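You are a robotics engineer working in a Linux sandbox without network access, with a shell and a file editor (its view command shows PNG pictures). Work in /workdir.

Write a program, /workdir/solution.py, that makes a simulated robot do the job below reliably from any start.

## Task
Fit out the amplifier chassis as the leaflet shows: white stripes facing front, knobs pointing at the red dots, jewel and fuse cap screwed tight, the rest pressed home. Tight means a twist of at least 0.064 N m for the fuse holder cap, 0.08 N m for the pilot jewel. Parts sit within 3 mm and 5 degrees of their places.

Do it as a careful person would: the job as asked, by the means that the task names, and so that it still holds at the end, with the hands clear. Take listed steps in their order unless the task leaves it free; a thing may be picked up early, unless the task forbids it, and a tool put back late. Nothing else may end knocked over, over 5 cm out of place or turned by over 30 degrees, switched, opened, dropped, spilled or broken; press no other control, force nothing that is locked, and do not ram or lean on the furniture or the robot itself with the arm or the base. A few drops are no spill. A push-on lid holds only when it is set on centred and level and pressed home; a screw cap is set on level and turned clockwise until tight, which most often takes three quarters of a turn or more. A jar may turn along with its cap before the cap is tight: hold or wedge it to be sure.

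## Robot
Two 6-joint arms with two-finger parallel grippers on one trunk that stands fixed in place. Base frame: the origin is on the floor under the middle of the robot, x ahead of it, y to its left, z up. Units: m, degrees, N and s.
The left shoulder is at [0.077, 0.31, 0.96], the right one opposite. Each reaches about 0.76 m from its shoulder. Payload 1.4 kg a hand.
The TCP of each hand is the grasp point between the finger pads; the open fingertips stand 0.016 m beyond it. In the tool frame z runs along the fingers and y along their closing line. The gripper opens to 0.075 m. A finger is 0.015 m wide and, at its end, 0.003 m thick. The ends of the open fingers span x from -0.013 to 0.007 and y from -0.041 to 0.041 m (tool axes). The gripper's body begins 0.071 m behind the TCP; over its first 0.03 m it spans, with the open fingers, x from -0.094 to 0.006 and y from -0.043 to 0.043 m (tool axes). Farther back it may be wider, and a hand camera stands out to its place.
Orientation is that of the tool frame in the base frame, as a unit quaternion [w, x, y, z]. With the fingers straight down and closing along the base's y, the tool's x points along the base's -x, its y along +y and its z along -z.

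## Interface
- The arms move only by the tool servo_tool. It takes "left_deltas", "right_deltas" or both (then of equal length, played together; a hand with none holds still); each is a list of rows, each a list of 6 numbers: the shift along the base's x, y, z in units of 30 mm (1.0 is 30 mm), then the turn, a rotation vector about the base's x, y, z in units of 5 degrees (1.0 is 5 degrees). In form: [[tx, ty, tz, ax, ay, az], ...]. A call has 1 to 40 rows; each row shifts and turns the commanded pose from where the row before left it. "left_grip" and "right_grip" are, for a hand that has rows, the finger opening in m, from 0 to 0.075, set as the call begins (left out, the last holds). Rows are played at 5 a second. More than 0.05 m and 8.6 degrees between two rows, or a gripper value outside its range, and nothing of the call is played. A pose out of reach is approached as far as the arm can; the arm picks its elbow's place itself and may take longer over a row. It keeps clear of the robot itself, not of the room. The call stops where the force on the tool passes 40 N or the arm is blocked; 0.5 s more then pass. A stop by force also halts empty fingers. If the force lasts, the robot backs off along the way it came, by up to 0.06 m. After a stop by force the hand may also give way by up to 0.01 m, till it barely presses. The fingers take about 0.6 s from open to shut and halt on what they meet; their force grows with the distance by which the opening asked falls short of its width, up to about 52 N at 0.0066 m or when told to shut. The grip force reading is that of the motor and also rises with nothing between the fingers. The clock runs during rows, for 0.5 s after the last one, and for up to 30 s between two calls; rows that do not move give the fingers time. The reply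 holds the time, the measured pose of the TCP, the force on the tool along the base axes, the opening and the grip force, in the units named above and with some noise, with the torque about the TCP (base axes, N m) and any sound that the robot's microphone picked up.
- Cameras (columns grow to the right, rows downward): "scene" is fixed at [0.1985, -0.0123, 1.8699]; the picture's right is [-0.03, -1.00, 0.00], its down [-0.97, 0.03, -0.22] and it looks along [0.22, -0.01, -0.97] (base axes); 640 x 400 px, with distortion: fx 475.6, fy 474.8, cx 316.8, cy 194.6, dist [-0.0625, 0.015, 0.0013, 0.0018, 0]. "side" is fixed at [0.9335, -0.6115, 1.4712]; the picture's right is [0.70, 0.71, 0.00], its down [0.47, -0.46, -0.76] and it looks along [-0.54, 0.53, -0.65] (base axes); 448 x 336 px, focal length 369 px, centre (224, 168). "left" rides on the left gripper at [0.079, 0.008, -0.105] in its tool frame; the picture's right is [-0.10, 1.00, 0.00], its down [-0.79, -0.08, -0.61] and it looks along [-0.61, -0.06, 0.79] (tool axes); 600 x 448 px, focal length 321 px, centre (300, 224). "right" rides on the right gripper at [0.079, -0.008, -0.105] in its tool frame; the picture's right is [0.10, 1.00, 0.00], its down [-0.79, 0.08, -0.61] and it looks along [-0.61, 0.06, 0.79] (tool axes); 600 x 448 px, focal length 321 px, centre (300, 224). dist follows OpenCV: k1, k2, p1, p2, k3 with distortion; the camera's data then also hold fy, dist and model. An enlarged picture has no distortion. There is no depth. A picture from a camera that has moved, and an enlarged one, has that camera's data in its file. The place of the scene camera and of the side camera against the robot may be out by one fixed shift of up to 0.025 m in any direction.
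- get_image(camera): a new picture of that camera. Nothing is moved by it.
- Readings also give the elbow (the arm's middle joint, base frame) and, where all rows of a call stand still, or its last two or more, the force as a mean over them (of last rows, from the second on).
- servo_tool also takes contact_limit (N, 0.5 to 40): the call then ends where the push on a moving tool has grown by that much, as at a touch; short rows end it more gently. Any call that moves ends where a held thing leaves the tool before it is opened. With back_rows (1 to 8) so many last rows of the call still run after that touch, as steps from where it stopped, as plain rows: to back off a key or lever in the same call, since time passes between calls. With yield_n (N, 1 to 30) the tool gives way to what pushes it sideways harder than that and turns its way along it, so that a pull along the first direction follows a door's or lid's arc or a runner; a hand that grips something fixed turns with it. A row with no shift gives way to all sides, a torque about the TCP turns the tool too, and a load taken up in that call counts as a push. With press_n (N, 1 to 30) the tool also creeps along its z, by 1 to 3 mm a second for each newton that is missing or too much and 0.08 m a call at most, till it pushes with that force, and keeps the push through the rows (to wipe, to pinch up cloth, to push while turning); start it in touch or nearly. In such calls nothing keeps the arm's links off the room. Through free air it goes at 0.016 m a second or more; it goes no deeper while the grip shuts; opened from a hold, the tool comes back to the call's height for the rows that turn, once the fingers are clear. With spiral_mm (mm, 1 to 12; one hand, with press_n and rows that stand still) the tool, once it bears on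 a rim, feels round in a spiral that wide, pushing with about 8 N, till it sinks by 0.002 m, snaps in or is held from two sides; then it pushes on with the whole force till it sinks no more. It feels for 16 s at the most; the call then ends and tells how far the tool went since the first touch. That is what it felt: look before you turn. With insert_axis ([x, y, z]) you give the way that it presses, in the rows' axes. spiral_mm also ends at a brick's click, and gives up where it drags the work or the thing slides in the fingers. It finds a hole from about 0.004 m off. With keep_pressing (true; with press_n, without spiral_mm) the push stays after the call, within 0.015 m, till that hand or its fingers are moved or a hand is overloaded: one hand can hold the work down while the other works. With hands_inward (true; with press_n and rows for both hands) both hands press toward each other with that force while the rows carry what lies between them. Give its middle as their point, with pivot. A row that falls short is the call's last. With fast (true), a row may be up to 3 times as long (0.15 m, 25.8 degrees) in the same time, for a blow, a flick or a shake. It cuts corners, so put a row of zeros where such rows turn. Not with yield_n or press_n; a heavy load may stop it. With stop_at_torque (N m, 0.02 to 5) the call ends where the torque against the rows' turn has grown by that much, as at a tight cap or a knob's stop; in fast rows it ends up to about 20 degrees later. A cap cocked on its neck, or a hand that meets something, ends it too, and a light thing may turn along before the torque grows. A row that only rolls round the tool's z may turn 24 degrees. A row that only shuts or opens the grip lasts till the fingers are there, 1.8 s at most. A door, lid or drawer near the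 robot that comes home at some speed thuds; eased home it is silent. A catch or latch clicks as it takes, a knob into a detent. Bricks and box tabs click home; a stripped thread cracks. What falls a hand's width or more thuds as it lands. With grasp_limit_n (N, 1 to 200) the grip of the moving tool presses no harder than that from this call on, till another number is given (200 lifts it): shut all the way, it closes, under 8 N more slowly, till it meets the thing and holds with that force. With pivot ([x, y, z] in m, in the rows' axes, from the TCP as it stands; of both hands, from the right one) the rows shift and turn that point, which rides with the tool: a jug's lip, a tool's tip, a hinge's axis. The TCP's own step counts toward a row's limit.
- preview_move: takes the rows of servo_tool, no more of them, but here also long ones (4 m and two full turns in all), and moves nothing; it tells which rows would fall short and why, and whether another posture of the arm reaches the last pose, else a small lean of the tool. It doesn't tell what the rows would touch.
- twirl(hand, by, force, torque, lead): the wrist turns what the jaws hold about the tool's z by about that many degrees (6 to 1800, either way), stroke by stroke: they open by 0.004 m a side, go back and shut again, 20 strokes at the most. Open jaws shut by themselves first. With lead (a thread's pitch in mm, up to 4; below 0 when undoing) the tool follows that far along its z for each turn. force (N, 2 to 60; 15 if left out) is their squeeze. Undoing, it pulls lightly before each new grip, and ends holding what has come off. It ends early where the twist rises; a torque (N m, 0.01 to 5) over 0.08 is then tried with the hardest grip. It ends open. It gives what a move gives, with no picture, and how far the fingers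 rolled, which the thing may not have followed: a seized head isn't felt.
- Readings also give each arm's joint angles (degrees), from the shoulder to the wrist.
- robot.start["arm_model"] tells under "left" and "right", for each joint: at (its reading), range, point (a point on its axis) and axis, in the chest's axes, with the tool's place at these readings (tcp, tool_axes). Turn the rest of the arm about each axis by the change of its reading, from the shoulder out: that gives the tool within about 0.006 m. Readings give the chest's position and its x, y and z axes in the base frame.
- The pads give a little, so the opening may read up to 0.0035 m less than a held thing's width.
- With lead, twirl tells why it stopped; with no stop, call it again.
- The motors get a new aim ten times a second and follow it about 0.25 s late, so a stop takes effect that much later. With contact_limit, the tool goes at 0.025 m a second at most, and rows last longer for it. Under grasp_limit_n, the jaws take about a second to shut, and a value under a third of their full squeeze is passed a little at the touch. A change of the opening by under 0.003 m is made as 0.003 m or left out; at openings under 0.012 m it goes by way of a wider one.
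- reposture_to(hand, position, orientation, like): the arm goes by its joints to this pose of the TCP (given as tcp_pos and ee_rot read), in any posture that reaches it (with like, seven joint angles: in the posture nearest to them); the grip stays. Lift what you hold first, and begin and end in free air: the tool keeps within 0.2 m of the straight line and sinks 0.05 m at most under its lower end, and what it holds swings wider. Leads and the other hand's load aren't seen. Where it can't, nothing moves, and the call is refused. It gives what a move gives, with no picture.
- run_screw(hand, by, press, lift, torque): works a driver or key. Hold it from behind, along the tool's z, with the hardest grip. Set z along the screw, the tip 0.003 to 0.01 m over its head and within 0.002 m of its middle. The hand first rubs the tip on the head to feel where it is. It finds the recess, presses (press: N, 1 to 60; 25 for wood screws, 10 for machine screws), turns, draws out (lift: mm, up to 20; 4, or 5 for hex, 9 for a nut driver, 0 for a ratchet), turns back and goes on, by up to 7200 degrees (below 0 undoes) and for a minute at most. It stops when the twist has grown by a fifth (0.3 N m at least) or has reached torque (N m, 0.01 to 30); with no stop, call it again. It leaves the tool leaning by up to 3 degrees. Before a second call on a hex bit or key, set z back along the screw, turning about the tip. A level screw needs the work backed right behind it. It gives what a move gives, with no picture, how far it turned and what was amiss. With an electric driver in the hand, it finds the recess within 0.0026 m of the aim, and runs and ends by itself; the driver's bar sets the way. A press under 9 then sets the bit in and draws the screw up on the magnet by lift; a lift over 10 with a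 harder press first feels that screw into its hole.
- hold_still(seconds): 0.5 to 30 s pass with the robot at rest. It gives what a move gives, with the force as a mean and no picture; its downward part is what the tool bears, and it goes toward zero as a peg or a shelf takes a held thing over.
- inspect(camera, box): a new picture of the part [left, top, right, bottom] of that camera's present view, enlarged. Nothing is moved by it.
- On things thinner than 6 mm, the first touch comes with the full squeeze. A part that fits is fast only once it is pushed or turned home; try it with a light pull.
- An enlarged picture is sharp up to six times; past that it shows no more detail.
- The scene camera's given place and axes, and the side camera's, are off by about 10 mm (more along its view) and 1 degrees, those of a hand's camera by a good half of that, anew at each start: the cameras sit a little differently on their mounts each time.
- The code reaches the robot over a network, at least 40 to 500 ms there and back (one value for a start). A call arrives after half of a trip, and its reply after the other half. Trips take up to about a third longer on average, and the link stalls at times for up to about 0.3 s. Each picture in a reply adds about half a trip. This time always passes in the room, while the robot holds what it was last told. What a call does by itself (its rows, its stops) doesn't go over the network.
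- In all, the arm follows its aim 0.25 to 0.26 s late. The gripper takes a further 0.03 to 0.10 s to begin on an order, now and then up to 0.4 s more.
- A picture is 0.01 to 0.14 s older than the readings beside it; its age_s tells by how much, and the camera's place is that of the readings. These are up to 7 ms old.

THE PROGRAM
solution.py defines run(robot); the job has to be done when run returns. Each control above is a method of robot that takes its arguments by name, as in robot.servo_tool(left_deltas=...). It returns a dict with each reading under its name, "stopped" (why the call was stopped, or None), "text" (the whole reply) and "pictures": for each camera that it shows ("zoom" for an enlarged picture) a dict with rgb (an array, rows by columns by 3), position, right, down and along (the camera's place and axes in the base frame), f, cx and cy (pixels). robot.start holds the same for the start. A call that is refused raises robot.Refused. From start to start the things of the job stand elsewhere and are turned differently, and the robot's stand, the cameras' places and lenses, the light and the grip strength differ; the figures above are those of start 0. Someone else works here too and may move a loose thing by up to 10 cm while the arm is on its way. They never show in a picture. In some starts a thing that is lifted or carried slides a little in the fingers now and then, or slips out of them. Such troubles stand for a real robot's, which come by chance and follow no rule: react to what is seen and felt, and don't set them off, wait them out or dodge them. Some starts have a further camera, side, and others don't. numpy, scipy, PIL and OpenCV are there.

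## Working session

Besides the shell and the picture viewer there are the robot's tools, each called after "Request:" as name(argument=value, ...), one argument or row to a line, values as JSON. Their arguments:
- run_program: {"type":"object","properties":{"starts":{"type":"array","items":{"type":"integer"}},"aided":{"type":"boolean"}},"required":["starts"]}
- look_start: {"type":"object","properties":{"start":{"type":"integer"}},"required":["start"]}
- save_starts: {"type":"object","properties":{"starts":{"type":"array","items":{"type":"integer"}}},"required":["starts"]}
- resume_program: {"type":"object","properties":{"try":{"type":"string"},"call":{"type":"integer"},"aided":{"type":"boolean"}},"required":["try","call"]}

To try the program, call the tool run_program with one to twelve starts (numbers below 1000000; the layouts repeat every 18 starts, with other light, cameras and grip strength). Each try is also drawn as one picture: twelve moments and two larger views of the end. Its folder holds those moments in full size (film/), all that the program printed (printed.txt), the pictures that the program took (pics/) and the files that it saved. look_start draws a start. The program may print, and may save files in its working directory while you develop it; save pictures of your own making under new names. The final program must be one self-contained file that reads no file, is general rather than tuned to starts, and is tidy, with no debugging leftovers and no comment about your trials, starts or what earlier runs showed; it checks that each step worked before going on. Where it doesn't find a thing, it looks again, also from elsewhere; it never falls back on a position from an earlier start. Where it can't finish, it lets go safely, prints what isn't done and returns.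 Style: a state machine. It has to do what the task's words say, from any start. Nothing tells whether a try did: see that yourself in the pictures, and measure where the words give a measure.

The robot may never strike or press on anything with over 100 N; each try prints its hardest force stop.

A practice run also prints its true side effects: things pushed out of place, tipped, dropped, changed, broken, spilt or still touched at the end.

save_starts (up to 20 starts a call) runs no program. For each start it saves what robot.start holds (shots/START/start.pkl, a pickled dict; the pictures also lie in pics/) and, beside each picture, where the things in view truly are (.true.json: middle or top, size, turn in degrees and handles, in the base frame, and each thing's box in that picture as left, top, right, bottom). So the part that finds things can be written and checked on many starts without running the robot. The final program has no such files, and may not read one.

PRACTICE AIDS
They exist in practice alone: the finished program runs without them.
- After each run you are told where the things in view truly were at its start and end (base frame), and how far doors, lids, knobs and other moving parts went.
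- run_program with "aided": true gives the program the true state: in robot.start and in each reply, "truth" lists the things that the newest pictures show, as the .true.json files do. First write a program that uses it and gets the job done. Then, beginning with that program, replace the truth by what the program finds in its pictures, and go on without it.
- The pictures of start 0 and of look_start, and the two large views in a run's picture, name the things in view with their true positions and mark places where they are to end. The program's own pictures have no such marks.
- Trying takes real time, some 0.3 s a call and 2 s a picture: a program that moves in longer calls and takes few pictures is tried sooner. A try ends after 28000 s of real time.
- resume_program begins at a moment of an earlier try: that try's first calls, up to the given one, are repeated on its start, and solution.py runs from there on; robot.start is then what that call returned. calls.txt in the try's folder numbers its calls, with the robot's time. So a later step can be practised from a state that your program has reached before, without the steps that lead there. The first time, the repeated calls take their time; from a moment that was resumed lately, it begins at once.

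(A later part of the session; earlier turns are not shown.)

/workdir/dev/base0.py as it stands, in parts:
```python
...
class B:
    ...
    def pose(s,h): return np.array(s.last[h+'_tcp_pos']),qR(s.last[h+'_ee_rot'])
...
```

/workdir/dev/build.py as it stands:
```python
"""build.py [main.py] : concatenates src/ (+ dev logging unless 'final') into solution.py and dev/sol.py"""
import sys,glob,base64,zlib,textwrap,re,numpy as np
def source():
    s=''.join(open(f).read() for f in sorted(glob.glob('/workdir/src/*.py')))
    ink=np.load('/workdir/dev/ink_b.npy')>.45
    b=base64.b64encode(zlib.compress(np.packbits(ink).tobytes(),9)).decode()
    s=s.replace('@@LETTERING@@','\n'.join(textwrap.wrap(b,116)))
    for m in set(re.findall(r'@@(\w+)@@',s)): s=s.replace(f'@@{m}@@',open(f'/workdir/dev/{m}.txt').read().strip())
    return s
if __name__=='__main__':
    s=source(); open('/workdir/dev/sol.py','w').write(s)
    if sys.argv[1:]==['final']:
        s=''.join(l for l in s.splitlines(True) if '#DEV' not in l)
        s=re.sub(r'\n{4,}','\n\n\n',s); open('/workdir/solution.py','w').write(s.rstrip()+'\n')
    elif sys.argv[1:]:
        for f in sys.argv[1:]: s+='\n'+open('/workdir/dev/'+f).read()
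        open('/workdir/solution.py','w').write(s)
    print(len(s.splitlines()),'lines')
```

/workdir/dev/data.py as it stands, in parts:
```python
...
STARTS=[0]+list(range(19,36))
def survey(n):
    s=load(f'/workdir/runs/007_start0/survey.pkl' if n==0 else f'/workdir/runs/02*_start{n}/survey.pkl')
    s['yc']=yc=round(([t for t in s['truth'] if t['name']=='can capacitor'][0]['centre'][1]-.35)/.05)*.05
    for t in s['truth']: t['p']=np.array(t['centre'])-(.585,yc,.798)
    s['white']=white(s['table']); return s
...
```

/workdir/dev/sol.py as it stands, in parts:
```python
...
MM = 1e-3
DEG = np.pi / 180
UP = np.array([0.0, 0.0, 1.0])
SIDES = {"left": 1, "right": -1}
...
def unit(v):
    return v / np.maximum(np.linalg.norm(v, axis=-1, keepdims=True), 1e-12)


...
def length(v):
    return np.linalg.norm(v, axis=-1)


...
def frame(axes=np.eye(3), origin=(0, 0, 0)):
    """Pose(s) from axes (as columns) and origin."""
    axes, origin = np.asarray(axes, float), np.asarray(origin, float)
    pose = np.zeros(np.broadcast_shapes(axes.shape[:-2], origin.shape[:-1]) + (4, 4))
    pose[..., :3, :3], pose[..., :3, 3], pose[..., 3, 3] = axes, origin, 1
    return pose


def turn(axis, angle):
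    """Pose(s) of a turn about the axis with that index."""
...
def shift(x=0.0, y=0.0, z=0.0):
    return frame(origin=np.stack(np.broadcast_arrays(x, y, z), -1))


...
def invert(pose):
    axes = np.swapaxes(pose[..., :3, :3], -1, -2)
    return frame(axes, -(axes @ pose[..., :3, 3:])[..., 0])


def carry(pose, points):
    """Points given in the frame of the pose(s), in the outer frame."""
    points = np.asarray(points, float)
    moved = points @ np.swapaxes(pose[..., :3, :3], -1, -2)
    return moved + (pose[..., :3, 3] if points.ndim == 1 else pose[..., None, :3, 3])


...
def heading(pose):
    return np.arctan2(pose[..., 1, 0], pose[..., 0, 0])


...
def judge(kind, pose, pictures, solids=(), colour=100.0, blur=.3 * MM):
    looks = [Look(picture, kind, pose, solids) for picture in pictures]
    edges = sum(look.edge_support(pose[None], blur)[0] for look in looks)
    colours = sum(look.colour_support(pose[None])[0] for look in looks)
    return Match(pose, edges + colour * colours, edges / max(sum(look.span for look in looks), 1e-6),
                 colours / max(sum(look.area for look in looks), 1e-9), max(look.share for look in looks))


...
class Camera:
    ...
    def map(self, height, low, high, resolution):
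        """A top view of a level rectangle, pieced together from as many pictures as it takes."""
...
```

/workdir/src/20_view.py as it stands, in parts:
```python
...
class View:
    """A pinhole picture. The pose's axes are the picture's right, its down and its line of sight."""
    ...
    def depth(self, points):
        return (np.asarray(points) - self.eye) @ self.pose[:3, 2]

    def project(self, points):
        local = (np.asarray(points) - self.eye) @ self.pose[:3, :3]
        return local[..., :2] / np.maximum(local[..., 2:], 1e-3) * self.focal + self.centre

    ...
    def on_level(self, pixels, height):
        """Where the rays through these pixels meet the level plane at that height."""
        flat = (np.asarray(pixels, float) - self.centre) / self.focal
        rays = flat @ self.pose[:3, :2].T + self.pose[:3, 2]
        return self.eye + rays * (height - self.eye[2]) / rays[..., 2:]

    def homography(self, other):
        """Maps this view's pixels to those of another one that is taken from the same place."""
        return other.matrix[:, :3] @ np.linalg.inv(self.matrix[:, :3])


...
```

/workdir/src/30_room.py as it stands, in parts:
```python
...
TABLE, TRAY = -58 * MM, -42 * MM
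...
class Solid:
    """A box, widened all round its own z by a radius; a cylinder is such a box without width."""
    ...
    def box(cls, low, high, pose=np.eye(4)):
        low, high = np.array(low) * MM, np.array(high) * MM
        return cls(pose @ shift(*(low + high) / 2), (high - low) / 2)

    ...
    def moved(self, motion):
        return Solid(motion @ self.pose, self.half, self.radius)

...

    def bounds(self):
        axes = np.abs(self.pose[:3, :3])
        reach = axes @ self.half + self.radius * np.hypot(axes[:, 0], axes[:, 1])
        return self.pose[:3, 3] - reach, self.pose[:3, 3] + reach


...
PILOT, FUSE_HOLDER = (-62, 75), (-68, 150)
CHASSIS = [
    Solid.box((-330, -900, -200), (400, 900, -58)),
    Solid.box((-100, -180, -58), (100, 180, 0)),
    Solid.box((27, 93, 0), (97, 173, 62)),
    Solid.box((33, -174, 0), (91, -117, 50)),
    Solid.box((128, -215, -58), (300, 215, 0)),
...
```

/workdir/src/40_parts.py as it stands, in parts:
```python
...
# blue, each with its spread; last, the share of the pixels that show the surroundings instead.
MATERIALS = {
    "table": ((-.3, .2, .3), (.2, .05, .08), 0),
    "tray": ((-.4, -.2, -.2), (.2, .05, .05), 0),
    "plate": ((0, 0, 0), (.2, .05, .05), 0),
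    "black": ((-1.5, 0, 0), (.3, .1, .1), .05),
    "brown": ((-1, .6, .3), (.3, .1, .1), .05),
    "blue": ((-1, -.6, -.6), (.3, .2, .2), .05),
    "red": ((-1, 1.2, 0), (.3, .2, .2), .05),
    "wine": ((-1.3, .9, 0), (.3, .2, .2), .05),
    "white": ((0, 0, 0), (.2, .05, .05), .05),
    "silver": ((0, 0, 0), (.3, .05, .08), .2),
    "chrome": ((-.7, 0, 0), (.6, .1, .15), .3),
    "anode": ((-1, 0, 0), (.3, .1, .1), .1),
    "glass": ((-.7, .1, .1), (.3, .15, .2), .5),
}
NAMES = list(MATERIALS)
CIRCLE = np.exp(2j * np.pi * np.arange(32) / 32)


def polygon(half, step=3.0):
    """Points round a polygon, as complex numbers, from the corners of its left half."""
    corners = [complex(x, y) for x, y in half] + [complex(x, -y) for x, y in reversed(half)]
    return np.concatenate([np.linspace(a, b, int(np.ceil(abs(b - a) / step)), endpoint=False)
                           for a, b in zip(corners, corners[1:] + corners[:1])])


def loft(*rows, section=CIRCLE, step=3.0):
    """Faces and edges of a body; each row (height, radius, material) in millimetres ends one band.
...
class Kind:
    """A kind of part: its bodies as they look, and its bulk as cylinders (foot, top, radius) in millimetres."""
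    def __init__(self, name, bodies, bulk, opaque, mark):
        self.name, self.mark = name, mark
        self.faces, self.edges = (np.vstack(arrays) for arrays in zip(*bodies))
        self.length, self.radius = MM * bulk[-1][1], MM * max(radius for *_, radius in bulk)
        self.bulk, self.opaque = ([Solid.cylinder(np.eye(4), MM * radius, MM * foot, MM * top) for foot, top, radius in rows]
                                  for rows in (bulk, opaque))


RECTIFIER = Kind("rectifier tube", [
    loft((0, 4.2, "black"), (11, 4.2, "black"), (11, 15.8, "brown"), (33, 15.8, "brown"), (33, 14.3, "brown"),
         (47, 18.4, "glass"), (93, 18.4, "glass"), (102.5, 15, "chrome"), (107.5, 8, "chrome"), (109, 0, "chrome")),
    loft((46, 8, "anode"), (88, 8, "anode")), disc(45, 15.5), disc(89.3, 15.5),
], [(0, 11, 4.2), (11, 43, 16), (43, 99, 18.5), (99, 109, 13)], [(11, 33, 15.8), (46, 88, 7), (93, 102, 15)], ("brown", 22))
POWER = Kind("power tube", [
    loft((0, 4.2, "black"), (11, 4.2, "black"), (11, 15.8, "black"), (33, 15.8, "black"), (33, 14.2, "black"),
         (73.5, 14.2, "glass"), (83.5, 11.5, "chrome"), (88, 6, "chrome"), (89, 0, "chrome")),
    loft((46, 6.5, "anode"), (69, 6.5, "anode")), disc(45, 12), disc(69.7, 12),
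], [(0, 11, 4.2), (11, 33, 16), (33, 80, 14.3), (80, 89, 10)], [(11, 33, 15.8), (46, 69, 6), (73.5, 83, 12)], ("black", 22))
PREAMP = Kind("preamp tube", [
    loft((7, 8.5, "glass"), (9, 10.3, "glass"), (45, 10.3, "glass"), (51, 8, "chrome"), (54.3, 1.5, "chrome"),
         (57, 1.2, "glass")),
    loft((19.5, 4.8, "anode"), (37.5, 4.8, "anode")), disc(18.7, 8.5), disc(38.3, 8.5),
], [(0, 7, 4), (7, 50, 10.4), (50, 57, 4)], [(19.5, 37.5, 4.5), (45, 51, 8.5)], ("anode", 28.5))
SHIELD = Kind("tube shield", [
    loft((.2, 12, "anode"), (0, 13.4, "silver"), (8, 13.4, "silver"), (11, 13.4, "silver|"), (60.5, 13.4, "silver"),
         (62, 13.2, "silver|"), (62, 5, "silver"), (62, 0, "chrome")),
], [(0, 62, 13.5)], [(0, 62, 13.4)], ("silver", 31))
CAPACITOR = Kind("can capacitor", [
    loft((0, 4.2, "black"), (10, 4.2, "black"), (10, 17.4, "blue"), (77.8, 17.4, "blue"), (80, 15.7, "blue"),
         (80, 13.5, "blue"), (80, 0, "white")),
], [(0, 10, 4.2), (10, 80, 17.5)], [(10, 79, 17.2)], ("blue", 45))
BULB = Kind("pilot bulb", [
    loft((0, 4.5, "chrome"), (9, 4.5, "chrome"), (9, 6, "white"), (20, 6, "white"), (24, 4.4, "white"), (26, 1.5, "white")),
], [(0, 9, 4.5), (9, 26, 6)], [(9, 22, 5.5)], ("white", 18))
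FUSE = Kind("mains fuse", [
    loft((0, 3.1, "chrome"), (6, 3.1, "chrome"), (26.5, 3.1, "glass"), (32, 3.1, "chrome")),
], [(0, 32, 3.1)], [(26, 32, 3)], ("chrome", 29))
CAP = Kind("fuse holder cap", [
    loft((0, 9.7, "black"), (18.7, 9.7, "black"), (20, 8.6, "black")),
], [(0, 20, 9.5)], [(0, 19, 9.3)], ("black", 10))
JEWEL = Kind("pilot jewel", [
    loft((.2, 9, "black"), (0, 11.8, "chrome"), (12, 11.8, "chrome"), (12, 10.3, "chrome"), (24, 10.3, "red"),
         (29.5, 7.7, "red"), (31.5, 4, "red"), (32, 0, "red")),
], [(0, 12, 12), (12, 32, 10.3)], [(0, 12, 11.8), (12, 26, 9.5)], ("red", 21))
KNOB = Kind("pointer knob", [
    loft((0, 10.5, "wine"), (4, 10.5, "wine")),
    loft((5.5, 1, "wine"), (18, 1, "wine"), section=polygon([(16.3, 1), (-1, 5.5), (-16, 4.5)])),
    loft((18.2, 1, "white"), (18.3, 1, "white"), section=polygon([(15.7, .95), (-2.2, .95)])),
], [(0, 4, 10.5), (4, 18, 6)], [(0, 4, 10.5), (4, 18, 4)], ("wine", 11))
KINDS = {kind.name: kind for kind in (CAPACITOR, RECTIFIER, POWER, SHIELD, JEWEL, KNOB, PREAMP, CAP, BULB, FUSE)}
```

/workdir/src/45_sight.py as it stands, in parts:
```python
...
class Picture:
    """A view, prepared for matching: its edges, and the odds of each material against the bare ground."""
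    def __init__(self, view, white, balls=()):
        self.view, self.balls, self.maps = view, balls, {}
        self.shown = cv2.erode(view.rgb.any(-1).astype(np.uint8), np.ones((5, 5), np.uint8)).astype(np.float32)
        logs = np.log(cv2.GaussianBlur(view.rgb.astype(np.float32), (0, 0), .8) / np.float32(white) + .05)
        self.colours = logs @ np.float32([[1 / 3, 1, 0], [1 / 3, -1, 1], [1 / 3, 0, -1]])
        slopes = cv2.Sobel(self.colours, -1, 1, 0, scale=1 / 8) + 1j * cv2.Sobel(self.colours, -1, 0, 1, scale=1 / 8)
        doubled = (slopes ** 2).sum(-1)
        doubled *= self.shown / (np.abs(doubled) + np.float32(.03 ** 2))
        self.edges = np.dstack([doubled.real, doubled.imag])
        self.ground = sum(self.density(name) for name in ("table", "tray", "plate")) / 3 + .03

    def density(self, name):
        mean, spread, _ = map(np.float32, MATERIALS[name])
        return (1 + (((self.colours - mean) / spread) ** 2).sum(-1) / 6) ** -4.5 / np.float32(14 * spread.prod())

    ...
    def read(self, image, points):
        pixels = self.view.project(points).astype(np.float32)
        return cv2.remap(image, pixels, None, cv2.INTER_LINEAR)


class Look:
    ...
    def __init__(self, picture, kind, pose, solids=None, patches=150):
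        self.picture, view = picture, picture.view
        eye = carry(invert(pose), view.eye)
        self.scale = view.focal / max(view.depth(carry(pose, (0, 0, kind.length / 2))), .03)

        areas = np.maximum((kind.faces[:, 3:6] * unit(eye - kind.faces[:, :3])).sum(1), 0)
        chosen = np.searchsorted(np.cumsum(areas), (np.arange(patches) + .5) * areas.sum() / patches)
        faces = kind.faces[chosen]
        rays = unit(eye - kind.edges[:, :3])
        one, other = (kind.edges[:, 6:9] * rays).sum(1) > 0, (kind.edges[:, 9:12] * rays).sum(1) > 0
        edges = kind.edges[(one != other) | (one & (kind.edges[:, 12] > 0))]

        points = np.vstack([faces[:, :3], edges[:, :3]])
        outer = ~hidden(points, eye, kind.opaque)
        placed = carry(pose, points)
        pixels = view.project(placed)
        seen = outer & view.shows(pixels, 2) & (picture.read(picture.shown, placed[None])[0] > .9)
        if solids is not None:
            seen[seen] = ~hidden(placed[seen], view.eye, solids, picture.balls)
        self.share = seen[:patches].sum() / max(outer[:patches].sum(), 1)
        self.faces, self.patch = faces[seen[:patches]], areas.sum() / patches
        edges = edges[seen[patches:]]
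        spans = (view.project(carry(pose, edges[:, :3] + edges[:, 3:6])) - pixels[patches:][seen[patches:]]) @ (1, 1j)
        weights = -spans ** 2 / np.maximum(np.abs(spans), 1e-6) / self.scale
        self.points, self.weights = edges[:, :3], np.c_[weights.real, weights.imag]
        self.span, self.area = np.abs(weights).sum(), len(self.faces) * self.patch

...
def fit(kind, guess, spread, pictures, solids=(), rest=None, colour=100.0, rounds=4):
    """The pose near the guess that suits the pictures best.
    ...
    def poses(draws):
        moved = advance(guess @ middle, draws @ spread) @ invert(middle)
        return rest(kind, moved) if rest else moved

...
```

```bash
cd /workdir && python3 - <<'E'
p='src/40_parts.py'; s=open(p).read()
i=s.index('MATERIALS = {'); j=s.index('NAMES =')
s=s[:i]+'''MATERIALS = {
    "table": ((-.27, .15, .25), (.11, .04, .05), 0),
    "shaded table": ((-.55, .19, .32), (.22, .05, .06), 0),
    "tray": ((-.35, -.16, -.16), (.11, .04, .035), .1),
    "shaded tray": ((-.6, -.18, -.16), (.2, .04, .04), 0),
    "plate": ((-.1, 0, .02), (.15, .03, .03), 0),
    "black": ((-1.45, -.02, -.02), (.35, .1, .1), .1),
    "brown": ((-.9, .46, .28), (.35, .11, .13), .1),
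    "blue": ((-.9, -.45, -.56), (.3, .14, .15), .1),
    "red": ((-.95, 1.2, -.07), (.3, .35, .07), .1),
    "wine": ((-1.15, .72, -.04), (.35, .2, .07), .1),
    "white": ((-.03, 0, -.04), (.2, .035, .04), .1),
    "silver": ((-.1, -.01, -.04), (.3, .06, .08), .3),
    "chrome": ((-.7, .06, .05), (.5, .1, .14), .4),
    "anode": ((-.95, .03, .02), (.35, .05, .06), .15),
    "glass": ((-1, .08, .12), (.35, .1, .14), .4),
}
GROUND = {"table": .3, "shaded table": .2, "tray": .2, "shaded tray": .15, "plate": .02}
'''+s[j:]
s=s.replace('''                                  for rows in (bulk, opaque))
''','''                                  for rows in (bulk, opaque))
        self.profile = MM * np.array([(z, radius) for foot, top, radius in bulk
                                      for z in np.linspace(foot, top, 2 + int(top - foot) // 4)])

    def solids(self, pose):
        return [solid.moved(pose) for solid in self.bulk]

    def middle(self, pose):
        return carry(pose, (0, 0, self.length / 2))

    def flipped(self, pose):
        return pose @ shift(z=self.length) @ turn(1, np.pi)
''')
s=s.replace('KINDS = {','''TRAY_KIND = Kind("tray", [loft((15.9, 1, "tray"), (16, 1, "tray"), section=polygon([(137.5, 92.5), (-137.5, 92.5)], 8), step=.1)],
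                 [(0, 16, 1)], [], ("tray", 16))
KINDS = {''')
open(p,'w').write(s)
p='src/45_sight.py'; s=open(p).read()
s=s.replace('sum(self.density(name) for name in ("table", "tray", "plate")) / 3 + .03','sum(share * self.density(name) for name, share in GROUND.items()) + .05')
s=s.replace('view.depth(carry(pose, (0, 0, kind.length / 2)))','view.depth(kind.middle(pose))')
s+='''def level(points, floors):
    """The height of what lies under each point: the table or one of these boxes."""
    heights = np.full(points.shape[:-1], TABLE)
    for floor in floors:
        over = (np.abs((points - floor.pose[:3, 3]) @ floor.pose[:3, :2]) < floor.half[:2] - 1.5 * MM).all(-1)
        heights[over] = np.maximum(heights[over], floor.pose[2, 3] + floor.half[2])
    return heights


def lowered(kind, poses, floors):
    """The poses, lowered or raised till the part touches what lies under it."""
    axis = poses[..., None, None, :3, 2]
    across = unit(np.cross(axis, (1e-6, 0, 1)))
    angles = np.array([-50, -25, 0, 25, 50])[:, None] * DEG
    under = np.cos(angles) * np.cross(axis, across) + np.sin(angles) * across
    points = poses[..., None, None, :3, 3] + axis * kind.profile[:, None, :1] + under * kind.profile[:, None, 1:]
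    return shift(z=(level(points, floors) - points[..., 2]).max((-1, -2))) @ poses


def freedom(kind, pose, distance, angle):
    """The ways in which a resting part may be off a pose, for `fit`."""
    rows = [(distance, 0, 0, 0, 0, 0), (0, distance, 0, 0, 0, 0)]
    if pose[2, 2] < .9:
        rows.append((0, 0, 0, *unit(np.cross(pose[:3, 2], UP)) * angle * (1 if kind is SHIELD else .3)))
    if pose[2, 2] < .9 or kind is KNOB:
        rows.append((0, 0, 0, 0, 0, angle))
    return rows


def rough_scores(kind, poses, picture, bare):
    """Colour support of many poses at once, where the mask `bare` is set, regardless of what hides what."""
    areas = length(kind.faces[:, 3:6])
    faces = kind.faces[np.searchsorted(np.cumsum(areas), (np.arange(144) + .5) * areas.sum() / 144)]
    rays = unit(carry(invert(poses), picture.view.eye))
    scores = np.zeros(len(poses))
    for material in np.unique(faces[:, 6]):
        own = faces[faces[:, 6] == material]
        odds = picture.read(cv2.blur(picture.odds(NAMES[int(material)]) * bare, (3, 3)), carry(poses, own[:, :3]))
        scores += (odds * np.maximum(rays @ unit(own[:, 3:6]).T, 0)).sum(1)
    return scores


def candidates(kind, picture, bare, floors):
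    """Resting poses of a part that the picture suggests, the likeliest first."""
    view, (material, height) = picture.view, kind.mark
    scale = view.focal / view.depth(view.on_level(view.size / 2, TABLE))
    marks = cv2.GaussianBlur(np.maximum(picture.odds(material), 0) * bare, (0, 0), .5 * kind.radius * scale)
    step = max(1, round(.3 * kind.radius * scale))
    coarse = marks[::step, ::step]
    order = np.argsort(-coarse.ravel())[:400]
    pixels = step * np.c_[order % coarse.shape[1], order // coarse.shape[1]][coarse.ravel()[order] > .08]
    if not len(pixels):
        return []
    yaws = turn(2, np.arange(0, 360, 15) * DEG)
    stances = [*(yaws if kind is KNOB else yaws[:1]), *(yaws @ turn(1, 90 * DEG) if kind is not KNOB else ())]
    poses = []
    for stance in stances:
        rise = max(stance[2, 2] * height * MM, kind.radius)
        ground = level(view.on_level(pixels, TRAY + rise), floors)
        spots = view.on_level(pixels, ground[:, None] + rise)
        poses.append(shift(*spots.T) @ stance @ shift(z=-height * MM))
    poses = np.concatenate(poses)
    poses = poses[np.argsort(-rough_scores(kind, poses, picture, bare))[:2000]]
    middles, chosen = kind.middle(poses), []
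    while len(poses) and len(chosen) < 4:
        chosen.append(poses[0])
        others = (length(middles - middles[0]) > kind.length / 2) | (np.abs(poses[:, :3, 2] @ poses[0, :3, 2]) < .7)
        poses, middles = poses[others], middles[others]
    return chosen


def fit_resting(kind, guess, pictures, solids, floors, distance=4 * MM, angle=10 * DEG):
    """Fits a part that stands or lies on something; a lying one is tried both ways round."""
    def rest(poses):
        return lowered(kind, poses, floors)

    match = fit(kind, guess, freedom(kind, guess, distance, angle), pictures, solids, rest)
    if kind in (SHIELD, PREAMP, FUSE, CAP) and (guess[2, 2] < .9 or kind is SHIELD):
        turned = kind.flipped(match.pose)
        other = fit(kind, turned, freedom(kind, turned, 2 * MM, 4 * DEG), pictures, solids, rest, rounds=3)
        match = max(match, other, key=lambda found: found.score)
    return match


'''
s=s.replace("rest(kind, moved) if rest","rest(moved) if rest").replace("if pose[2, 2] < .9","if abs(pose[2, 2]) < .9").replace("(guess[2, 2] < .9","(abs(guess[2, 2]) < .9")
open(p,'w').write(s)
p='src/30_room.py'; s=open(p).read()
s=s.replace('''    def bounds(self):''','''    def corners(self, margin=0.0):
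        signs = np.array([(x, y, z) for x in (-1, 1) for y in (-1, 1) for z in (-1, 1)])
        rim = (self.radius + margin) * np.c_[np.cos(np.arange(12) * 30 * DEG), np.sin(np.arange(12) * 30 * DEG), np.zeros(12)]
        return carry(self.pose, ((signs * (self.half + (0, 0, margin)))[:, None] + rim).reshape(-1, 3))

    def bounds(self):''')
open(p,'w').write(s)
p='src/20_view.py'; s=open(p).read()
s=s.replace('''    def homography(self, other):''','''    def paint(self, mask, points, value):
        """Sets the mask where it shows the convex hull of the points."""
        hull = cv2.convexHull(np.clip(self.project(points), -2e4, 2e4).round().astype(np.int32))
        cv2.fillConvexPoly(mask, hull, value)

    def homography(self, other):''')
open(p,'w').write(s)
E
python3 dev/build.py && cd dev && cat > f4.py <<'E'
from data import *
def small(v,k): return View(cv2.resize(v.rgb,None,fx=k,fy=k,interpolation=cv2.INTER_AREA),v.focal*k,(v.centre+.5)*k-.5,v.pose)
if __name__=='__main__':
  R={}
  for n in STARTS:
    s=survey(n); P=Picture(small(s['table'],.625),s['white']); row=[]
    for sg in (1,-1):
        g=shift(-.0975,sg*.305,TABLE)
        m=fit(TRAY_KIND,g,np.diag([.03,.03,0,0,0,.06])[[0,1,5]],[P],CHASSIS,colour=30,rounds=6)
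        row.append(f'{(m.pose[:2,3]*1e3).round(1)} {heading(m.pose)/DEG:.1f} e{m.edges:.2f} c{m.colours:.2f}')
        for t in s['truth']:
            if t['tilt']<3 and t['name'].split()[-1] in('tube','capacitor','bulb','fuse') and t['p'][1]*sg>0:
                R.setdefault(t['name'],[]).append(carry(invert(m.pose),t['p'])[:2]*1e3)
    print(n,*row)
  for k,v in R.items():
    v=np.array(v); key=(v/30).round()
    for u in np.unique(key,axis=0): w=v[(key==u).all(1)]; print(k,len(w),w.mean(0).round(1),w.std(0).round(1))
E
python3 f4.py
```

```text
1199 lines
0 [-96.3 305.4] 0.1 e0.37 c0.34 [ -96.5 -305.3] -0.0 e0.38 c0.38
19 [-96.  305.4] 0.1 e0.37 c0.41 [ -96.9 -305.3] -0.0 e0.37 c0.49
20 [-95.9 305.6] 0.3 e0.39 c0.43 [-104.  -307.1] -3.9 e0.38 c0.48
21 [-96.8 305.1] -0.0 e0.42 c0.51 [ -96.8 -305. ] -0.2 e0.35 c0.51
22 [-96.5 305.5] 0.0 e0.38 c0.42 [ -96.5 -305.2] -0.0 e0.35 c0.52
23 [-95.6 305.8] -0.0 e0.36 c0.37 [ -96.6 -304.9] 0.0 e0.39 c0.47
24 [-109.3  303.4] -1.3 e0.39 c0.54 [ -97.1 -304.7] -0.0 e0.38 c0.47
25 [-114.5  300. ] 2.1 e0.42 c0.47 [-110.7 -313.6] 2.3 e0.36 c0.55
26 [-95.9 305.6] 0.0 e0.37 c0.42 [ -97.3 -302.2] -0.4 e0.37 c0.49
27 [-96.5 305.4] 0.0 e0.43 c0.53 [ -96.4 -305.2] -0.0 e0.40 c0.59
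28 [-96.4 305.4] 0.0 e0.38 c0.48 [ -96.9 -305.3] -0.3 e0.38 c0.48
29 [-96.4 305.3] 0.2 e0.35 c0.45 [ -96.9 -304.8] -0.3 e0.33 c0.47
30 [-110.3  302.3] 1.0 e0.37 c0.35 [-107.5 -306.4] 1.7 e0.32 c0.42
31 [-93.6 306.1] 3.1 e0.41 c0.50 [ -97.1 -305.3] -0.2 e0.35 c0.48
32 [-115.5  292.2] -0.5 e0.40 c0.45 [ -96.3 -304.6] -0.1 e0.37 c0.38
33 [-95.8 306.2] 0.0 e0.38 c0.42 [-106.9 -314.8] 3.2 e0.40 c0.48
34 [-99.9 303.6] -0.0 e0.37 c0.51 [ -96.9 -304.9] 0.0 e0.38 c0.45
35 [-96.6 305.2] -0.0 e0.39 c0.44 [-102.3 -307.4] -4.0 e0.35 c0.43
power tube 18 [ 14.1 -45.6] [0.3 0.3]
power tube 2 [ 93.7 -46. ] [0.1 0.2]
preamp tube 4 [-76.  -60.7] [0.2 0.3]
preamp tube 4 [-75.5  -0.5] [0.2 0.4]
preamp tube 1 [-75.6  59.7] [0. 0.]
can capacitor 18 [14.2 44.5] [0.3 0.3]
mains fuse 16 [-25.4  60. ] [0.3 0.3]
pilot bulb 16 [-25.3 -20.1] [0.4 0.3]
rectifier tube 1 [ 72.6 112. ] [0. 0.]
rectifier tube 4 [94.1 44.3] [0.4 0.1]
rectifier tube 1 [94.1 45.1] [0. 0.]
```

```bash
cd /workdir && cat > src/55_bench.py <<'E'
# ---------------------------------------------------------------------------------------------
# The bench: where everything is
# ---------------------------------------------------------------------------------------------

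# Where a part's foot is when it stands in a hole of the left or the right tray, in that tray's frame.
TRAY_HOLES = {
    RECTIFIER: [(0, x, y, 5) for x in (94, 14) for y in (-45, 45)],
    POWER: [(0, x, y, 5) for x in (94, 14) for y in (-45, 45)],
    CAPACITOR: [(0, x, y, 6) for x in (94, 14) for y in (-45, 45)],
    PREAMP: [(0, -75.5, y, 10) for y in (-60, 0, 60)],
    FUSE: [(1, -25.4, 60, 5)],
    BULB: [(1, -25.4, -20, 7)],
}
COUNTS = {CAPACITOR: 1, RECTIFIER: 1, POWER: 2, SHIELD: 3, JEWEL: 1, KNOB: 3, PREAMP: 3, CAP: 1, BULB: 1, FUSE: 1}


@dataclass(eq=False)
class Part:
    """One part; it has no pose while it is not known where it is."""
    kind: Kind
    pose: np.ndarray = None


def plausible(match):
    return match.share > .3 and match.edges > .08 and match.edges + .3 * match.colours > .2


class Bench:
    def __init__(self):
        self.trays = [shift(-.097, .305 * side, TABLE) for side in SIDES.values()]
        self.parts = [Part(kind) for kind, count in COUNTS.items() for _ in range(count)]
        self.clutter = []

    @property
    def floors(self):
        return [Solid.box((-137.5, -92.5, 0), (137.5, 92.5, 16), tray) for tray in self.trays] + [PLATE]

    def solids(self, but=None):
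        """Everything but one part."""
        parts = [part for part in self.parts if part is not but and part.pose is not None]
        return CHASSIS + self.floors[:2] + [solid for part in parts for solid in part.kind.solids(part.pose)]

    def find_trays(self, picture):
        for index, tray in enumerate(self.trays):
            for reach in (1, 10):
                spread = reach * np.diag([.005, .005, 0, 0, 0, .015])[[0, 1, 5]]
                match = fit(TRAY_KIND, tray, spread, [picture], CHASSIS, colour=30, rounds=6)
                if match.edges > .22:
                    self.trays[index] = match.pose
                    break

    def bare(self, picture):
        """A mask of where the picture shows the table, the trays or the top plate, if not a part still sought."""
        view = picture.view
        mask = np.zeros(picture.shown.shape, np.float32)
        view.paint(mask, TABLE_TOP.corners()[TABLE_TOP.corners()[:, 2] > TABLE - MM], 1)
        for floor in self.floors:
            corners = floor.corners(1.5 * MM)
            view.paint(mask, corners, 0)
            view.paint(mask, floor.corners()[corners[:, 2] > floor.pose[2, 3]], 1)
        for solid in self.solids():
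            if solid is not PLATE and solid.pose[2, 3] > TABLE and solid.half[0] < .13:
                view.paint(mask, solid.corners(MM), 0)
        for *centre, radius in picture.balls:
            if view.depth(centre) > .05:
                cv2.circle(mask, view.project(centre).astype(int), int(1.2 * radius * view.focal / view.depth(centre)), 0, -1)
        return mask * picture.shown

    def search(self, part, picture):
        """The best match in the picture for a part whose pose is not known."""
        kind, solids = part.kind, self.solids()
        options = [fit_resting(kind, guess, [picture], solids, self.floors)
                   for guess in candidates(kind, picture, self.bare(picture), self.floors)]
        holes = [self.trays[tray] @ shift(*MM * np.array(place)) for tray, *place in TRAY_HOLES.get(kind, ())]
        for hole in holes:
            match = judge(kind, hole, [picture], solids, blur=MM)
            if match.share > .3 and match.colours > -.1:
                match = fit(kind, hole, freedom(kind, hole, .5 * MM, 0), [picture], solids, rounds=2)
                match.score *= 1.25
                options.append(match)
        self.options = options  #DEV
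        return max(filter(plausible, options), key=lambda match: match.score, default=None)


E
python3 - <<'E'
p='/workdir/src/30_room.py'; s=open(p).read()
s=s.replace('''CHASSIS = [
    Solid.box((-330, -900, -200), (400, 900, -58)),
    Solid.box((-100, -180, -58), (100, 180, 0)),
''','''TABLE_TOP = Solid.box((-310, -700, -200), (250, 700, -58))
PLATE = Solid.box((-100, -180, -58), (100, 180, 0))
CHASSIS = [
    TABLE_TOP, PLATE,
''')
open(p,'w').write(s)
p='/workdir/src/40_parts.py'; s=open(p).read()
s=s.replace("KINDS = {kind.name: kind for kind in (CAPACITOR, RECTIFIER, POWER, SHIELD, JEWEL, KNOB, PREAMP, CAP, BULB, FUSE)}","KINDS = {kind.name: kind for kind in (CAPACITOR, RECTIFIER, POWER, SHIELD, JEWEL, KNOB, PREAMP, CAP, BULB, FUSE)}  #DEV")
s=s.replace('''    def solids(self, pose):''','''    def __reduce__(self):  #DEV
        return KINDS.get, (self.name,)  #DEV

    def solids(self, pose):''').replace('''    def __reduce__(self):  #DEV
        return KINDS.get, (self.name,)  #DEV

''','')
open(p,'w').write(s)
E
python3 dev/build.py && cd dev && cat > f5.py <<'E'
from f4 import *
from multiprocessing import Pool
cv2.setNumThreads(1)
K=float(sys.argv[1]) if sys.argv[1:] else .625
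def one(n):
    s=survey(n); t0=time.process_time(); P=Picture(small(s['table'],K),s['white']); B=Bench(); B.find_trays(P); log=[]; stats=[]
    for part in B.parts:
        m=B.search(part,P); k=part.kind
        ts=[t for t in s['truth'] if t['name']==k.name]
        if m is None: log.append(f'  {n} MISSING {k.name} '+str([(round(o.score*1e3),round(o.edges,2),round(o.colours,2),round(o.share,2)) for o in B.options])); continue
        part.pose=m.pose
        if not ts: continue
        t=min(ts,key=lambda t:length(t['p']-k.middle(m.pose))); d=(k.middle(m.pose)-t['p'])*1e3; dt=np.degrees(np.arccos(m.pose[2,2]))-t['tilt']
        stats.append((k.name,m.score*1e3,m.edges,m.colours,*d,dt,True))
        if (length(d)>2.5 or abs(dt)>5) and not (k is KNOB and length(d)>30): log.append(f'  {n} {k.name} d={d.round(1)} dtilt={dt:.0f} (true {t["tilt"]}) s={m.score*1e3:.0f} e={m.edges:.2f} c={m.colours:.2f} sh={m.share:.2f}')
    dt=time.process_time()-t0
    for k in KINDS.values():
        B.search(Part(k),P)
        for o in B.options:
            if o.share>.3: stats.append((k.name,o.score*1e3,o.edges,o.colours,0,0,0,0,False))
    return n,log,stats,dict(trays=B.trays,parts=[(p.kind.name,p.pose) for p in B.parts]),dt
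if __name__=='__main__':
    R=Pool(2).map(one,STARTS,1)
    for r in R:
        for l in r[1]: print(l)
    print('time',np.mean([r[4] for r in R]))
    pickle.dump({r[0]:r[3] for r in R},open('bench.pkl','wb'))
    S=[x for r in R for x in r[2]]; pickle.dump(S,open('stats.pkl','wb'))
    for name in KINDS:
        T=np.array([x[1:8] for x in S if x[0]==name and x[8]]); F=np.array([x[1:8] for x in S if x[0]==name and not x[8]]).reshape(-1,7)
        q=lambda a,p:np.percentile(a,p).round(2) if len(a) else None
        print(f'{name:16} true s{q(T[:,0],[0,10,50]).round()} e{q(T[:,1],[0,10,50])} c{q(T[:,2],[0,10,50])} | false s{q(F[:,0],[50,100])} e{q(F[:,1],[50,100])} c{q(F[:,2],[50,100])}')
E
OMP_NUM_THREADS=1 OPENBLAS_NUM_THREADS=1 python3 f5.py
```

```text
1284 lines
  0 tube shield d=[-85.  116.8  47.6] dtilt=-14 (true 90) s=245 e=0.25 c=0.97 sh=1.00
  0 MISSING tube shield [(169, np.float64(0.03), np.float64(0.93), np.float64(1.0)), (177, np.float64(0.05), np.float64(0.93), np.float64(1.0)), (174, np.float64(0.06), np.float64(0.95), np.float64(1.0)), (172, np.float64(0.04), np.float64(0.95), np.float64(1.0))]
  0 MISSING tube shield [(169, np.float64(0.03), np.float64(0.93), np.float64(1.0)), (177, np.float64(0.05), np.float64(0.93), np.float64(1.0)), (174, np.float64(0.06), np.float64(0.95), np.float64(1.0)), (172, np.float64(0.04), np.float64(0.95), np.float64(1.0))]
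  0 pointer knob d=[-2.5 -0.6  0. ] dtilt=0 (true 0) s=89 e=0.13 c=0.75 sh=1.00
  19 tube shield d=[-102.2  265.    48.5] dtilt=-12 (true 89) s=212 e=0.15 c=0.98 sh=1.00
  19 tube shield d=[-87.7  58.3  45.4] dtilt=-5 (true 89) s=209 e=0.13 c=0.98 sh=1.00
  19 MISSING tube shield [(177, np.float64(0.04), np.float64(0.98), np.float64(1.0)), (181, np.float64(0.05), np.float64(0.96), np.float64(1.0)), (181, np.float64(0.05), np.float64(0.96), np.float64(1.0)), (176, np.float64(0.03), np.float64(0.97), np.float64(1.0))]
  19 preamp tube d=[ -1.4 -11.5   1.6] dtilt=-3 (true 90) s=100 e=0.18 c=0.47 sh=1.00
  20 tube shield d=[-111.7  152.8   48.8] dtilt=-22 (true 116) s=226 e=0.19 c=0.97 sh=1.00
  20 tube shield d=[-129.4  201.    48.9] dtilt=-30 (true 116) s=213 e=0.16 c=0.98 sh=1.00
  20 tube shield d=[-129.4  347.    47.7] dtilt=-24 (true 116) s=205 e=0.16 c=0.99 sh=1.00
  21 tube shield d=[-91.2  36.9  61.6] dtilt=-6 (true 90) s=211 e=0.13 c=0.98 sh=1.00
  21 tube shield d=[-106.7  150.    63.9] dtilt=-12 (true 90) s=211 e=0.14 c=0.99 sh=1.00
  21 tube shield d=[-107.1   98.6   63.7] dtilt=-12 (true 90) s=207 e=0.14 c=0.99 sh=1.00
  22 tube shield d=[-83.3  54.1  47.8] dtilt=-11 (true 89) s=243 e=0.26 c=0.97 sh=1.00
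  22 tube shield d=[-83.4 115.5  47.7] dtilt=-11 (true 89) s=216 e=0.17 c=0.96 sh=1.00
  22 tube shield d=[-99.7 157.2  43. ] dtilt=0 (true 89) s=212 e=0.15 c=0.97 sh=1.00
  22 mains fuse d=[117.7  44.6 -17.7] dtilt=89 (true 0) s=46 e=0.34 c=0.82 sh=0.99
  23 tube shield d=[-73.6 109.   48.3] dtilt=-16 (true 90) s=244 e=0.25 c=0.96 sh=1.00
  23 tube shield d=[-140.4  345.7   56.1] dtilt=2 (true 73) s=226 e=0.19 c=0.95 sh=1.00
  23 tube shield d=[-140.5  279.8   56.5] dtilt=1 (true 73) s=207 e=0.14 c=0.96 sh=1.00
  23 preamp tube d=[-0.8 -7.7  1.4] dtilt=3 (true 90) s=113 e=0.22 c=0.46 sh=1.00
  23 mains fuse d=[283.1  22.3 -17.9] dtilt=90 (true 0) s=33 e=0.19 c=0.72 sh=1.00
  24 tube shield d=[-123.5   83.    51.2] dtilt=-39 (true 116) s=256 e=0.28 c=0.97 sh=1.00
  24 MISSING tube shield [(169, np.float64(0.01), np.float64(0.97), np.float64(1.0)), (172, np.float64(0.03), np.float64(0.97), np.float64(1.0)), (173, np.float64(0.03), np.float64(0.95), np.float64(1.0)), (174, np.float64(0.04), np.float64(0.94), np.float64(1.0))]
  24 MISSING tube shield [(169, np.float64(0.01), np.float64(0.97), np.float64(1.0)), (172, np.float64(0.03), np.float64(0.97), np.float64(1.0)), (173, np.float64(0.03), np.float64(0.95), np.float64(1.0)), (174, np.float64(0.04), np.float64(0.94), np.float64(1.0))]
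  24 preamp tube d=[-2.2 -4.6 12.4] dtilt=1 (true 90) s=153 e=0.35 c=0.47 sh=1.00
  24 mains fuse d=[154.7   0.3  -1.9] dtilt=90 (true 0) s=28 e=0.14 c=0.72 sh=1.00
  25 can capacitor d=[-3.7 -1.1 10. ] dtilt=0 (true 0) s=246 e=0.32 c=0.69 sh=1.00
  25 power tube d=[-2.9 -0.2  9.5] dtilt=0 (true 0) s=175 e=0.22 c=0.61 sh=1.00
  25 tube shield d=[-132.2  260.3   51.4] dtilt=-26 (true 110) s=210 e=0.13 c=0.99 sh=1.00
  25 tube shield d=[-116.1  126.4   57. ] dtilt=-40 (true 110) s=208 e=0.15 c=0.97 sh=1.00
  25 tube shield d=[-131.3  183.6   48.6] dtilt=-20 (true 110) s=207 e=0.13 c=0.96 sh=1.00
  25 preamp tube d=[ 211.5 -455.2  -13.5] dtilt=89 (true 0) s=92 e=0.12 c=0.53 sh=1.00
  25 preamp tube d=[-1.8 -0.5  5.5] dtilt=0 (true 0) s=113 e=0.31 c=0.67 sh=1.00
  26 tube shield d=[-107.8   93.    48.5] dtilt=-13 (true 89) s=258 e=0.28 c=0.98 sh=1.00
  26 tube shield d=[-108.   151.8   48.6] dtilt=-13 (true 89) s=220 e=0.18 c=0.96 sh=1.00
  26 tube shield d=[-124.1  196.3   42.9] dtilt=2 (true 89) s=214 e=0.18 c=0.97 sh=1.00
  26 pointer knob d=[-3.5  0.9  0. ] dtilt=0 (true 0) s=84 e=0.11 c=0.75 sh=1.00
  26 mains fuse d=[187.5 -68.7 -17.6] dtilt=91 (true 0) s=42 e=0.30 c=0.59 sh=1.00
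  27 power tube d=[-204.9 -194.2  -35.1] dtilt=91 (true 0) s=303 e=0.11 c=0.97 sh=1.00
  27 tube shield d=[-118.8   50.2   59.3] dtilt=3 (true 90) s=192 e=0.11 c=0.99 sh=1.00
  27 tube shield d=[-156.2  108.5   60.1] dtilt=5 (true 90) s=193 e=0.09 c=0.98 sh=1.00
  27 tube shield d=[-173.5  244.4   57.6] dtilt=0 (true 90) s=206 e=0.13 c=0.98 sh=1.00
  27 preamp tube d=[ -86.2 -477.6    0.7] dtilt=-1 (true 90) s=132 e=0.09 c=0.97 sh=1.00
  27 preamp tube d=[ -75.4 -443.6    0.4] dtilt=-0 (true 90) s=135 e=0.09 c=1.00 sh=1.00
  27 mains fuse d=[-77.7 682.5 -17.9] dtilt=90 (true 0) s=44 e=0.30 c=0.74 sh=1.00
  28 MISSING tube shield [(179, np.float64(0.03), np.float64(0.98), np.float64(1.0)), (175, np.float64(0.02), np.float64(0.97), np.float64(1.0)), (187, np.float64(0.07), np.float64(0.96), np.float64(1.0)), (186, np.float64(0.07), np.float64(0.94), np.float64(1.0))]
  28 MISSING tube shield [(179, np.float64(0.03), np.float64(0.98), np.float64(1.0)), (175, np.float64(0.02), np.float64(0.97), np.float64(1.0)), (187, np.float64(0.07), np.float64(0.96), np.float64(1.0)), (186, np.float64(0.07), np.float64(0.94), np.float64(1.0))]
  28 MISSING tube shield [(179, np.float64(0.03), np.float64(0.98), np.float64(1.0)), (175, np.float64(0.02), np.float64(0.97), np.float64(1.0)), (187, np.float64(0.07), np.float64(0.96), np.float64(1.0)), (186, np.float64(0.07), np.float64(0.94), np.float64(1.0))]
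  28 preamp tube d=[ 0.9 -1.4  2.4] dtilt=5 (true 90) s=169 e=0.40 c=0.54 sh=1.00
  28 preamp tube d=[-4.  -7.5  2. ] dtilt=4 (true 90) s=110 e=0.22 c=0.43 sh=1.00
  28 mains fuse d=[161.8  58.1 -17.9] dtilt=90 (true 0) s=35 e=0.18 c=0.87 sh=1.00
  29 tube shield d=[-163.2  293.9   63.7] dtilt=-10 (true 90) s=209 e=0.13 c=0.99 sh=1.00
  29 tube shield d=[-146.3  219.9   66.9] dtilt=20 (true 90) s=188 e=0.08 c=0.98 sh=1.00
  29 MISSING tube shield [(182, np.float64(0.06), np.float64(0.95), np.float64(1.0)), (180, np.float64(0.06), np.float64(0.97), np.float64(1.0)), (178, np.float64(0.04), np.float64(0.97), np.float64(1.0)), (162, np.float64(0.01), np.float64(0.96), np.float64(1.0))]
  29 pilot jewel d=[-1.4  0.5  1.1] dtilt=-5 (true 95) s=126 e=0.41 c=0.78 sh=1.00
  29 preamp tube d=[-4.9 -5.6  2.1] dtilt=5 (true 90) s=104 e=0.15 c=0.57 sh=1.00
  30 tube shield d=[153.4 192.6  43. ] dtilt=3 (true 90) s=215 e=0.15 c=0.98 sh=1.00
  30 tube shield d=[153.8 274.   41.8] dtilt=0 (true 90) s=203 e=0.11 c=0.97 sh=1.00
  30 tube shield d=[153.1 110.2  43.2] dtilt=-3 (true 90) s=217 e=0.15 c=0.97 sh=1.00
  31 power tube d=[-0.1  1.3  2.3] dtilt=3 (true 92) s=393 e=0.45 c=0.65 sh=1.00
  31 tube shield d=[-147.1  138.4   63.3] dtilt=-13 (true 90) s=216 e=0.15 c=0.99 sh=1.00
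  31 tube shield d=[-147.   195.6   64.1] dtilt=-15 (true 90) s=212 e=0.14 c=0.99 sh=1.00
  31 tube shield d=[-147.5   77.6   63.4] dtilt=13 (true 90) s=238 e=0.24 c=0.99 sh=1.00
  31 preamp tube d=[ 313.3 -551.7    0.9] dtilt=1 (true 90) s=111 e=0.12 c=0.69 sh=1.00
  32 can capacitor d=[-2.8 -0.2 10. ] dtilt=0 (true 0) s=249 e=0.33 c=0.80 sh=1.00
  32 power tube d=[-2.1  0.4  9.5] dtilt=0 (true 0) s=161 e=0.21 c=0.64 sh=1.00
  32 tube shield d=[-83.5 104.3  47.4] dtilt=-13 (true 90) s=235 e=0.21 c=0.95 sh=1.00
  32 tube shield d=[-83.2 297.4  48.3] dtilt=-16 (true 90) s=210 e=0.15 c=0.96 sh=1.00
  32 tube shield d=[-101.1  369.1   45.9] dtilt=-8 (true 90) s=212 e=0.15 c=0.97 sh=1.00
  32 preamp tube d=[ 245.6 -542.3  -28.1] dtilt=89 (true 0) s=75 e=0.09 c=0.47 sh=1.00
  32 preamp tube d=[-1.1  0.7  5.5] dtilt=0 (true 0) s=88 e=0.22 c=0.71 sh=1.00
  33 rectifier tube d=[ 0.5 -2.3  4.8] dtilt=6 (true 90) s=521 e=0.41 c=0.67 sh=1.00
  33 tube shield d=[-105.2  285.6   43.2] dtilt=3 (true 90) s=205 e=0.13 c=0.98 sh=1.00
  33 tube shield d=[-73.6 101.3  43.6] dtilt=-4 (true 90) s=205 e=0.11 c=0.98 sh=1.00
  33 tube shield d=[-105.4  211.5   43.7] dtilt=4 (true 90) s=214 e=0.17 c=0.98 sh=1.00
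  33 pointer knob d=[-3. -0.  0.] dtilt=0 (true 0) s=86 e=0.12 c=0.76 sh=1.00
  33 mains fuse d=[-121.   633.7  -17.9] dtilt=90 (true 0) s=39 e=0.22 c=0.86 sh=1.00
  34 tube shield d=[-63.7 108.5  41.9] dtilt=-1 (true 90) s=207 e=0.13 c=0.97 sh=1.00
  34 MISSING tube shield [(182, np.float64(0.05), np.float64(0.97), np.float64(1.0)), (174, np.float64(0.04), np.float64(0.97), np.float64(1.0)), (177, np.float64(0.04), np.float64(0.97), np.float64(1.0)), (172, np.float64(0.02), np.float64(0.96), np.float64(1.0))]
  34 MISSING tube shield [(182, np.float64(0.05), np.float64(0.97), np.float64(1.0)), (174, np.float64(0.04), np.float64(0.97), np.float64(1.0)), (177, np.float64(0.04), np.float64(0.97), np.float64(1.0)), (172, np.float64(0.02), np.float64(0.96), np.float64(1.0))]
  35 tube shield d=[-59.4 178.6  47.2] dtilt=-13 (true 90) s=220 e=0.17 c=0.97 sh=1.00
  35 tube shield d=[-59.9 119.3  46.7] dtilt=12 (true 90) s=242 e=0.25 c=0.97 sh=1.00
  35 tube shield d=[-59.4 237.1  47.4] dtilt=-13 (true 90) s=212 e=0.15 c=0.98 sh=1.00
  35 preamp tube d=[ 0.3 -0.1  2.6] dtilt=6 (true 90) s=161 e=0.35 c=0.62 sh=1.00
time 12.035562785333333
can capacitor    true s[246. 283. 318.] e[0.25 0.26 0.3 ] c[0.69 0.78 0.84] | false s[-44.19 354.05] e[0.08 0.31] c[-0.4   0.95]
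rectifier tube   true s[255. 268. 443.] e[0.17 0.19 0.35] c[0.48 0.53 0.66] | false s[ 54.24 272.33] e[0.1  0.38] c[0.04 0.94]
power tube       true s[137. 170. 297.] e[0.11 0.19 0.28] c[0.43 0.5  0.63] | false s[ 49.02 270.98] e[0.1  0.36] c[0.21 1.  ]
tube shield      true s[188. 205. 212.] e[0.08 0.12 0.15] c[0.95 0.96 0.98] | false s[178.43 220.08] e[0.05 0.18] c[0.96 0.99]
pilot jewel      true s[88. 89. 96.] e[0.24 0.26 0.29] c[0.63 0.64 0.74] | false s[32.13 71.4 ] e[0.16 0.27] c[0.03 0.73]
pointer knob     true s[ 80.  87. 131.] e[0.11 0.12 0.24] c[0.66 0.73 0.84] | false s[64.14 78.74] e[0.13 0.18] c[0.37 0.71]
preamp tube      true s[ 75. 105. 149.] e[0.09 0.16 0.31] c[0.37 0.45 0.56] | false s[ 62.09 150.68] e[0.09 0.35] c[0.41 1.  ]
fuse holder cap  true s[ 92.  96. 104.] e[0.42 0.42 0.46] c[0.72 0.87 0.91] | false s[32.12 63.39] e[0.21 0.39] c[0.15 0.99]
pilot bulb       true s[49. 50. 53.] e[0.54 0.57 0.59] c[0.92 0.93 0.96] | false s[33.66 44.38] e[0.12 0.56] c[0.88 1.  ]
mains fuse       true s[28. 31. 38.] e[0.14 0.18 0.5 ] c[-0.    0.08  0.39] | false s[25.47 42.9 ] e[0.14 0.63] c[0.58 1.  ]
```

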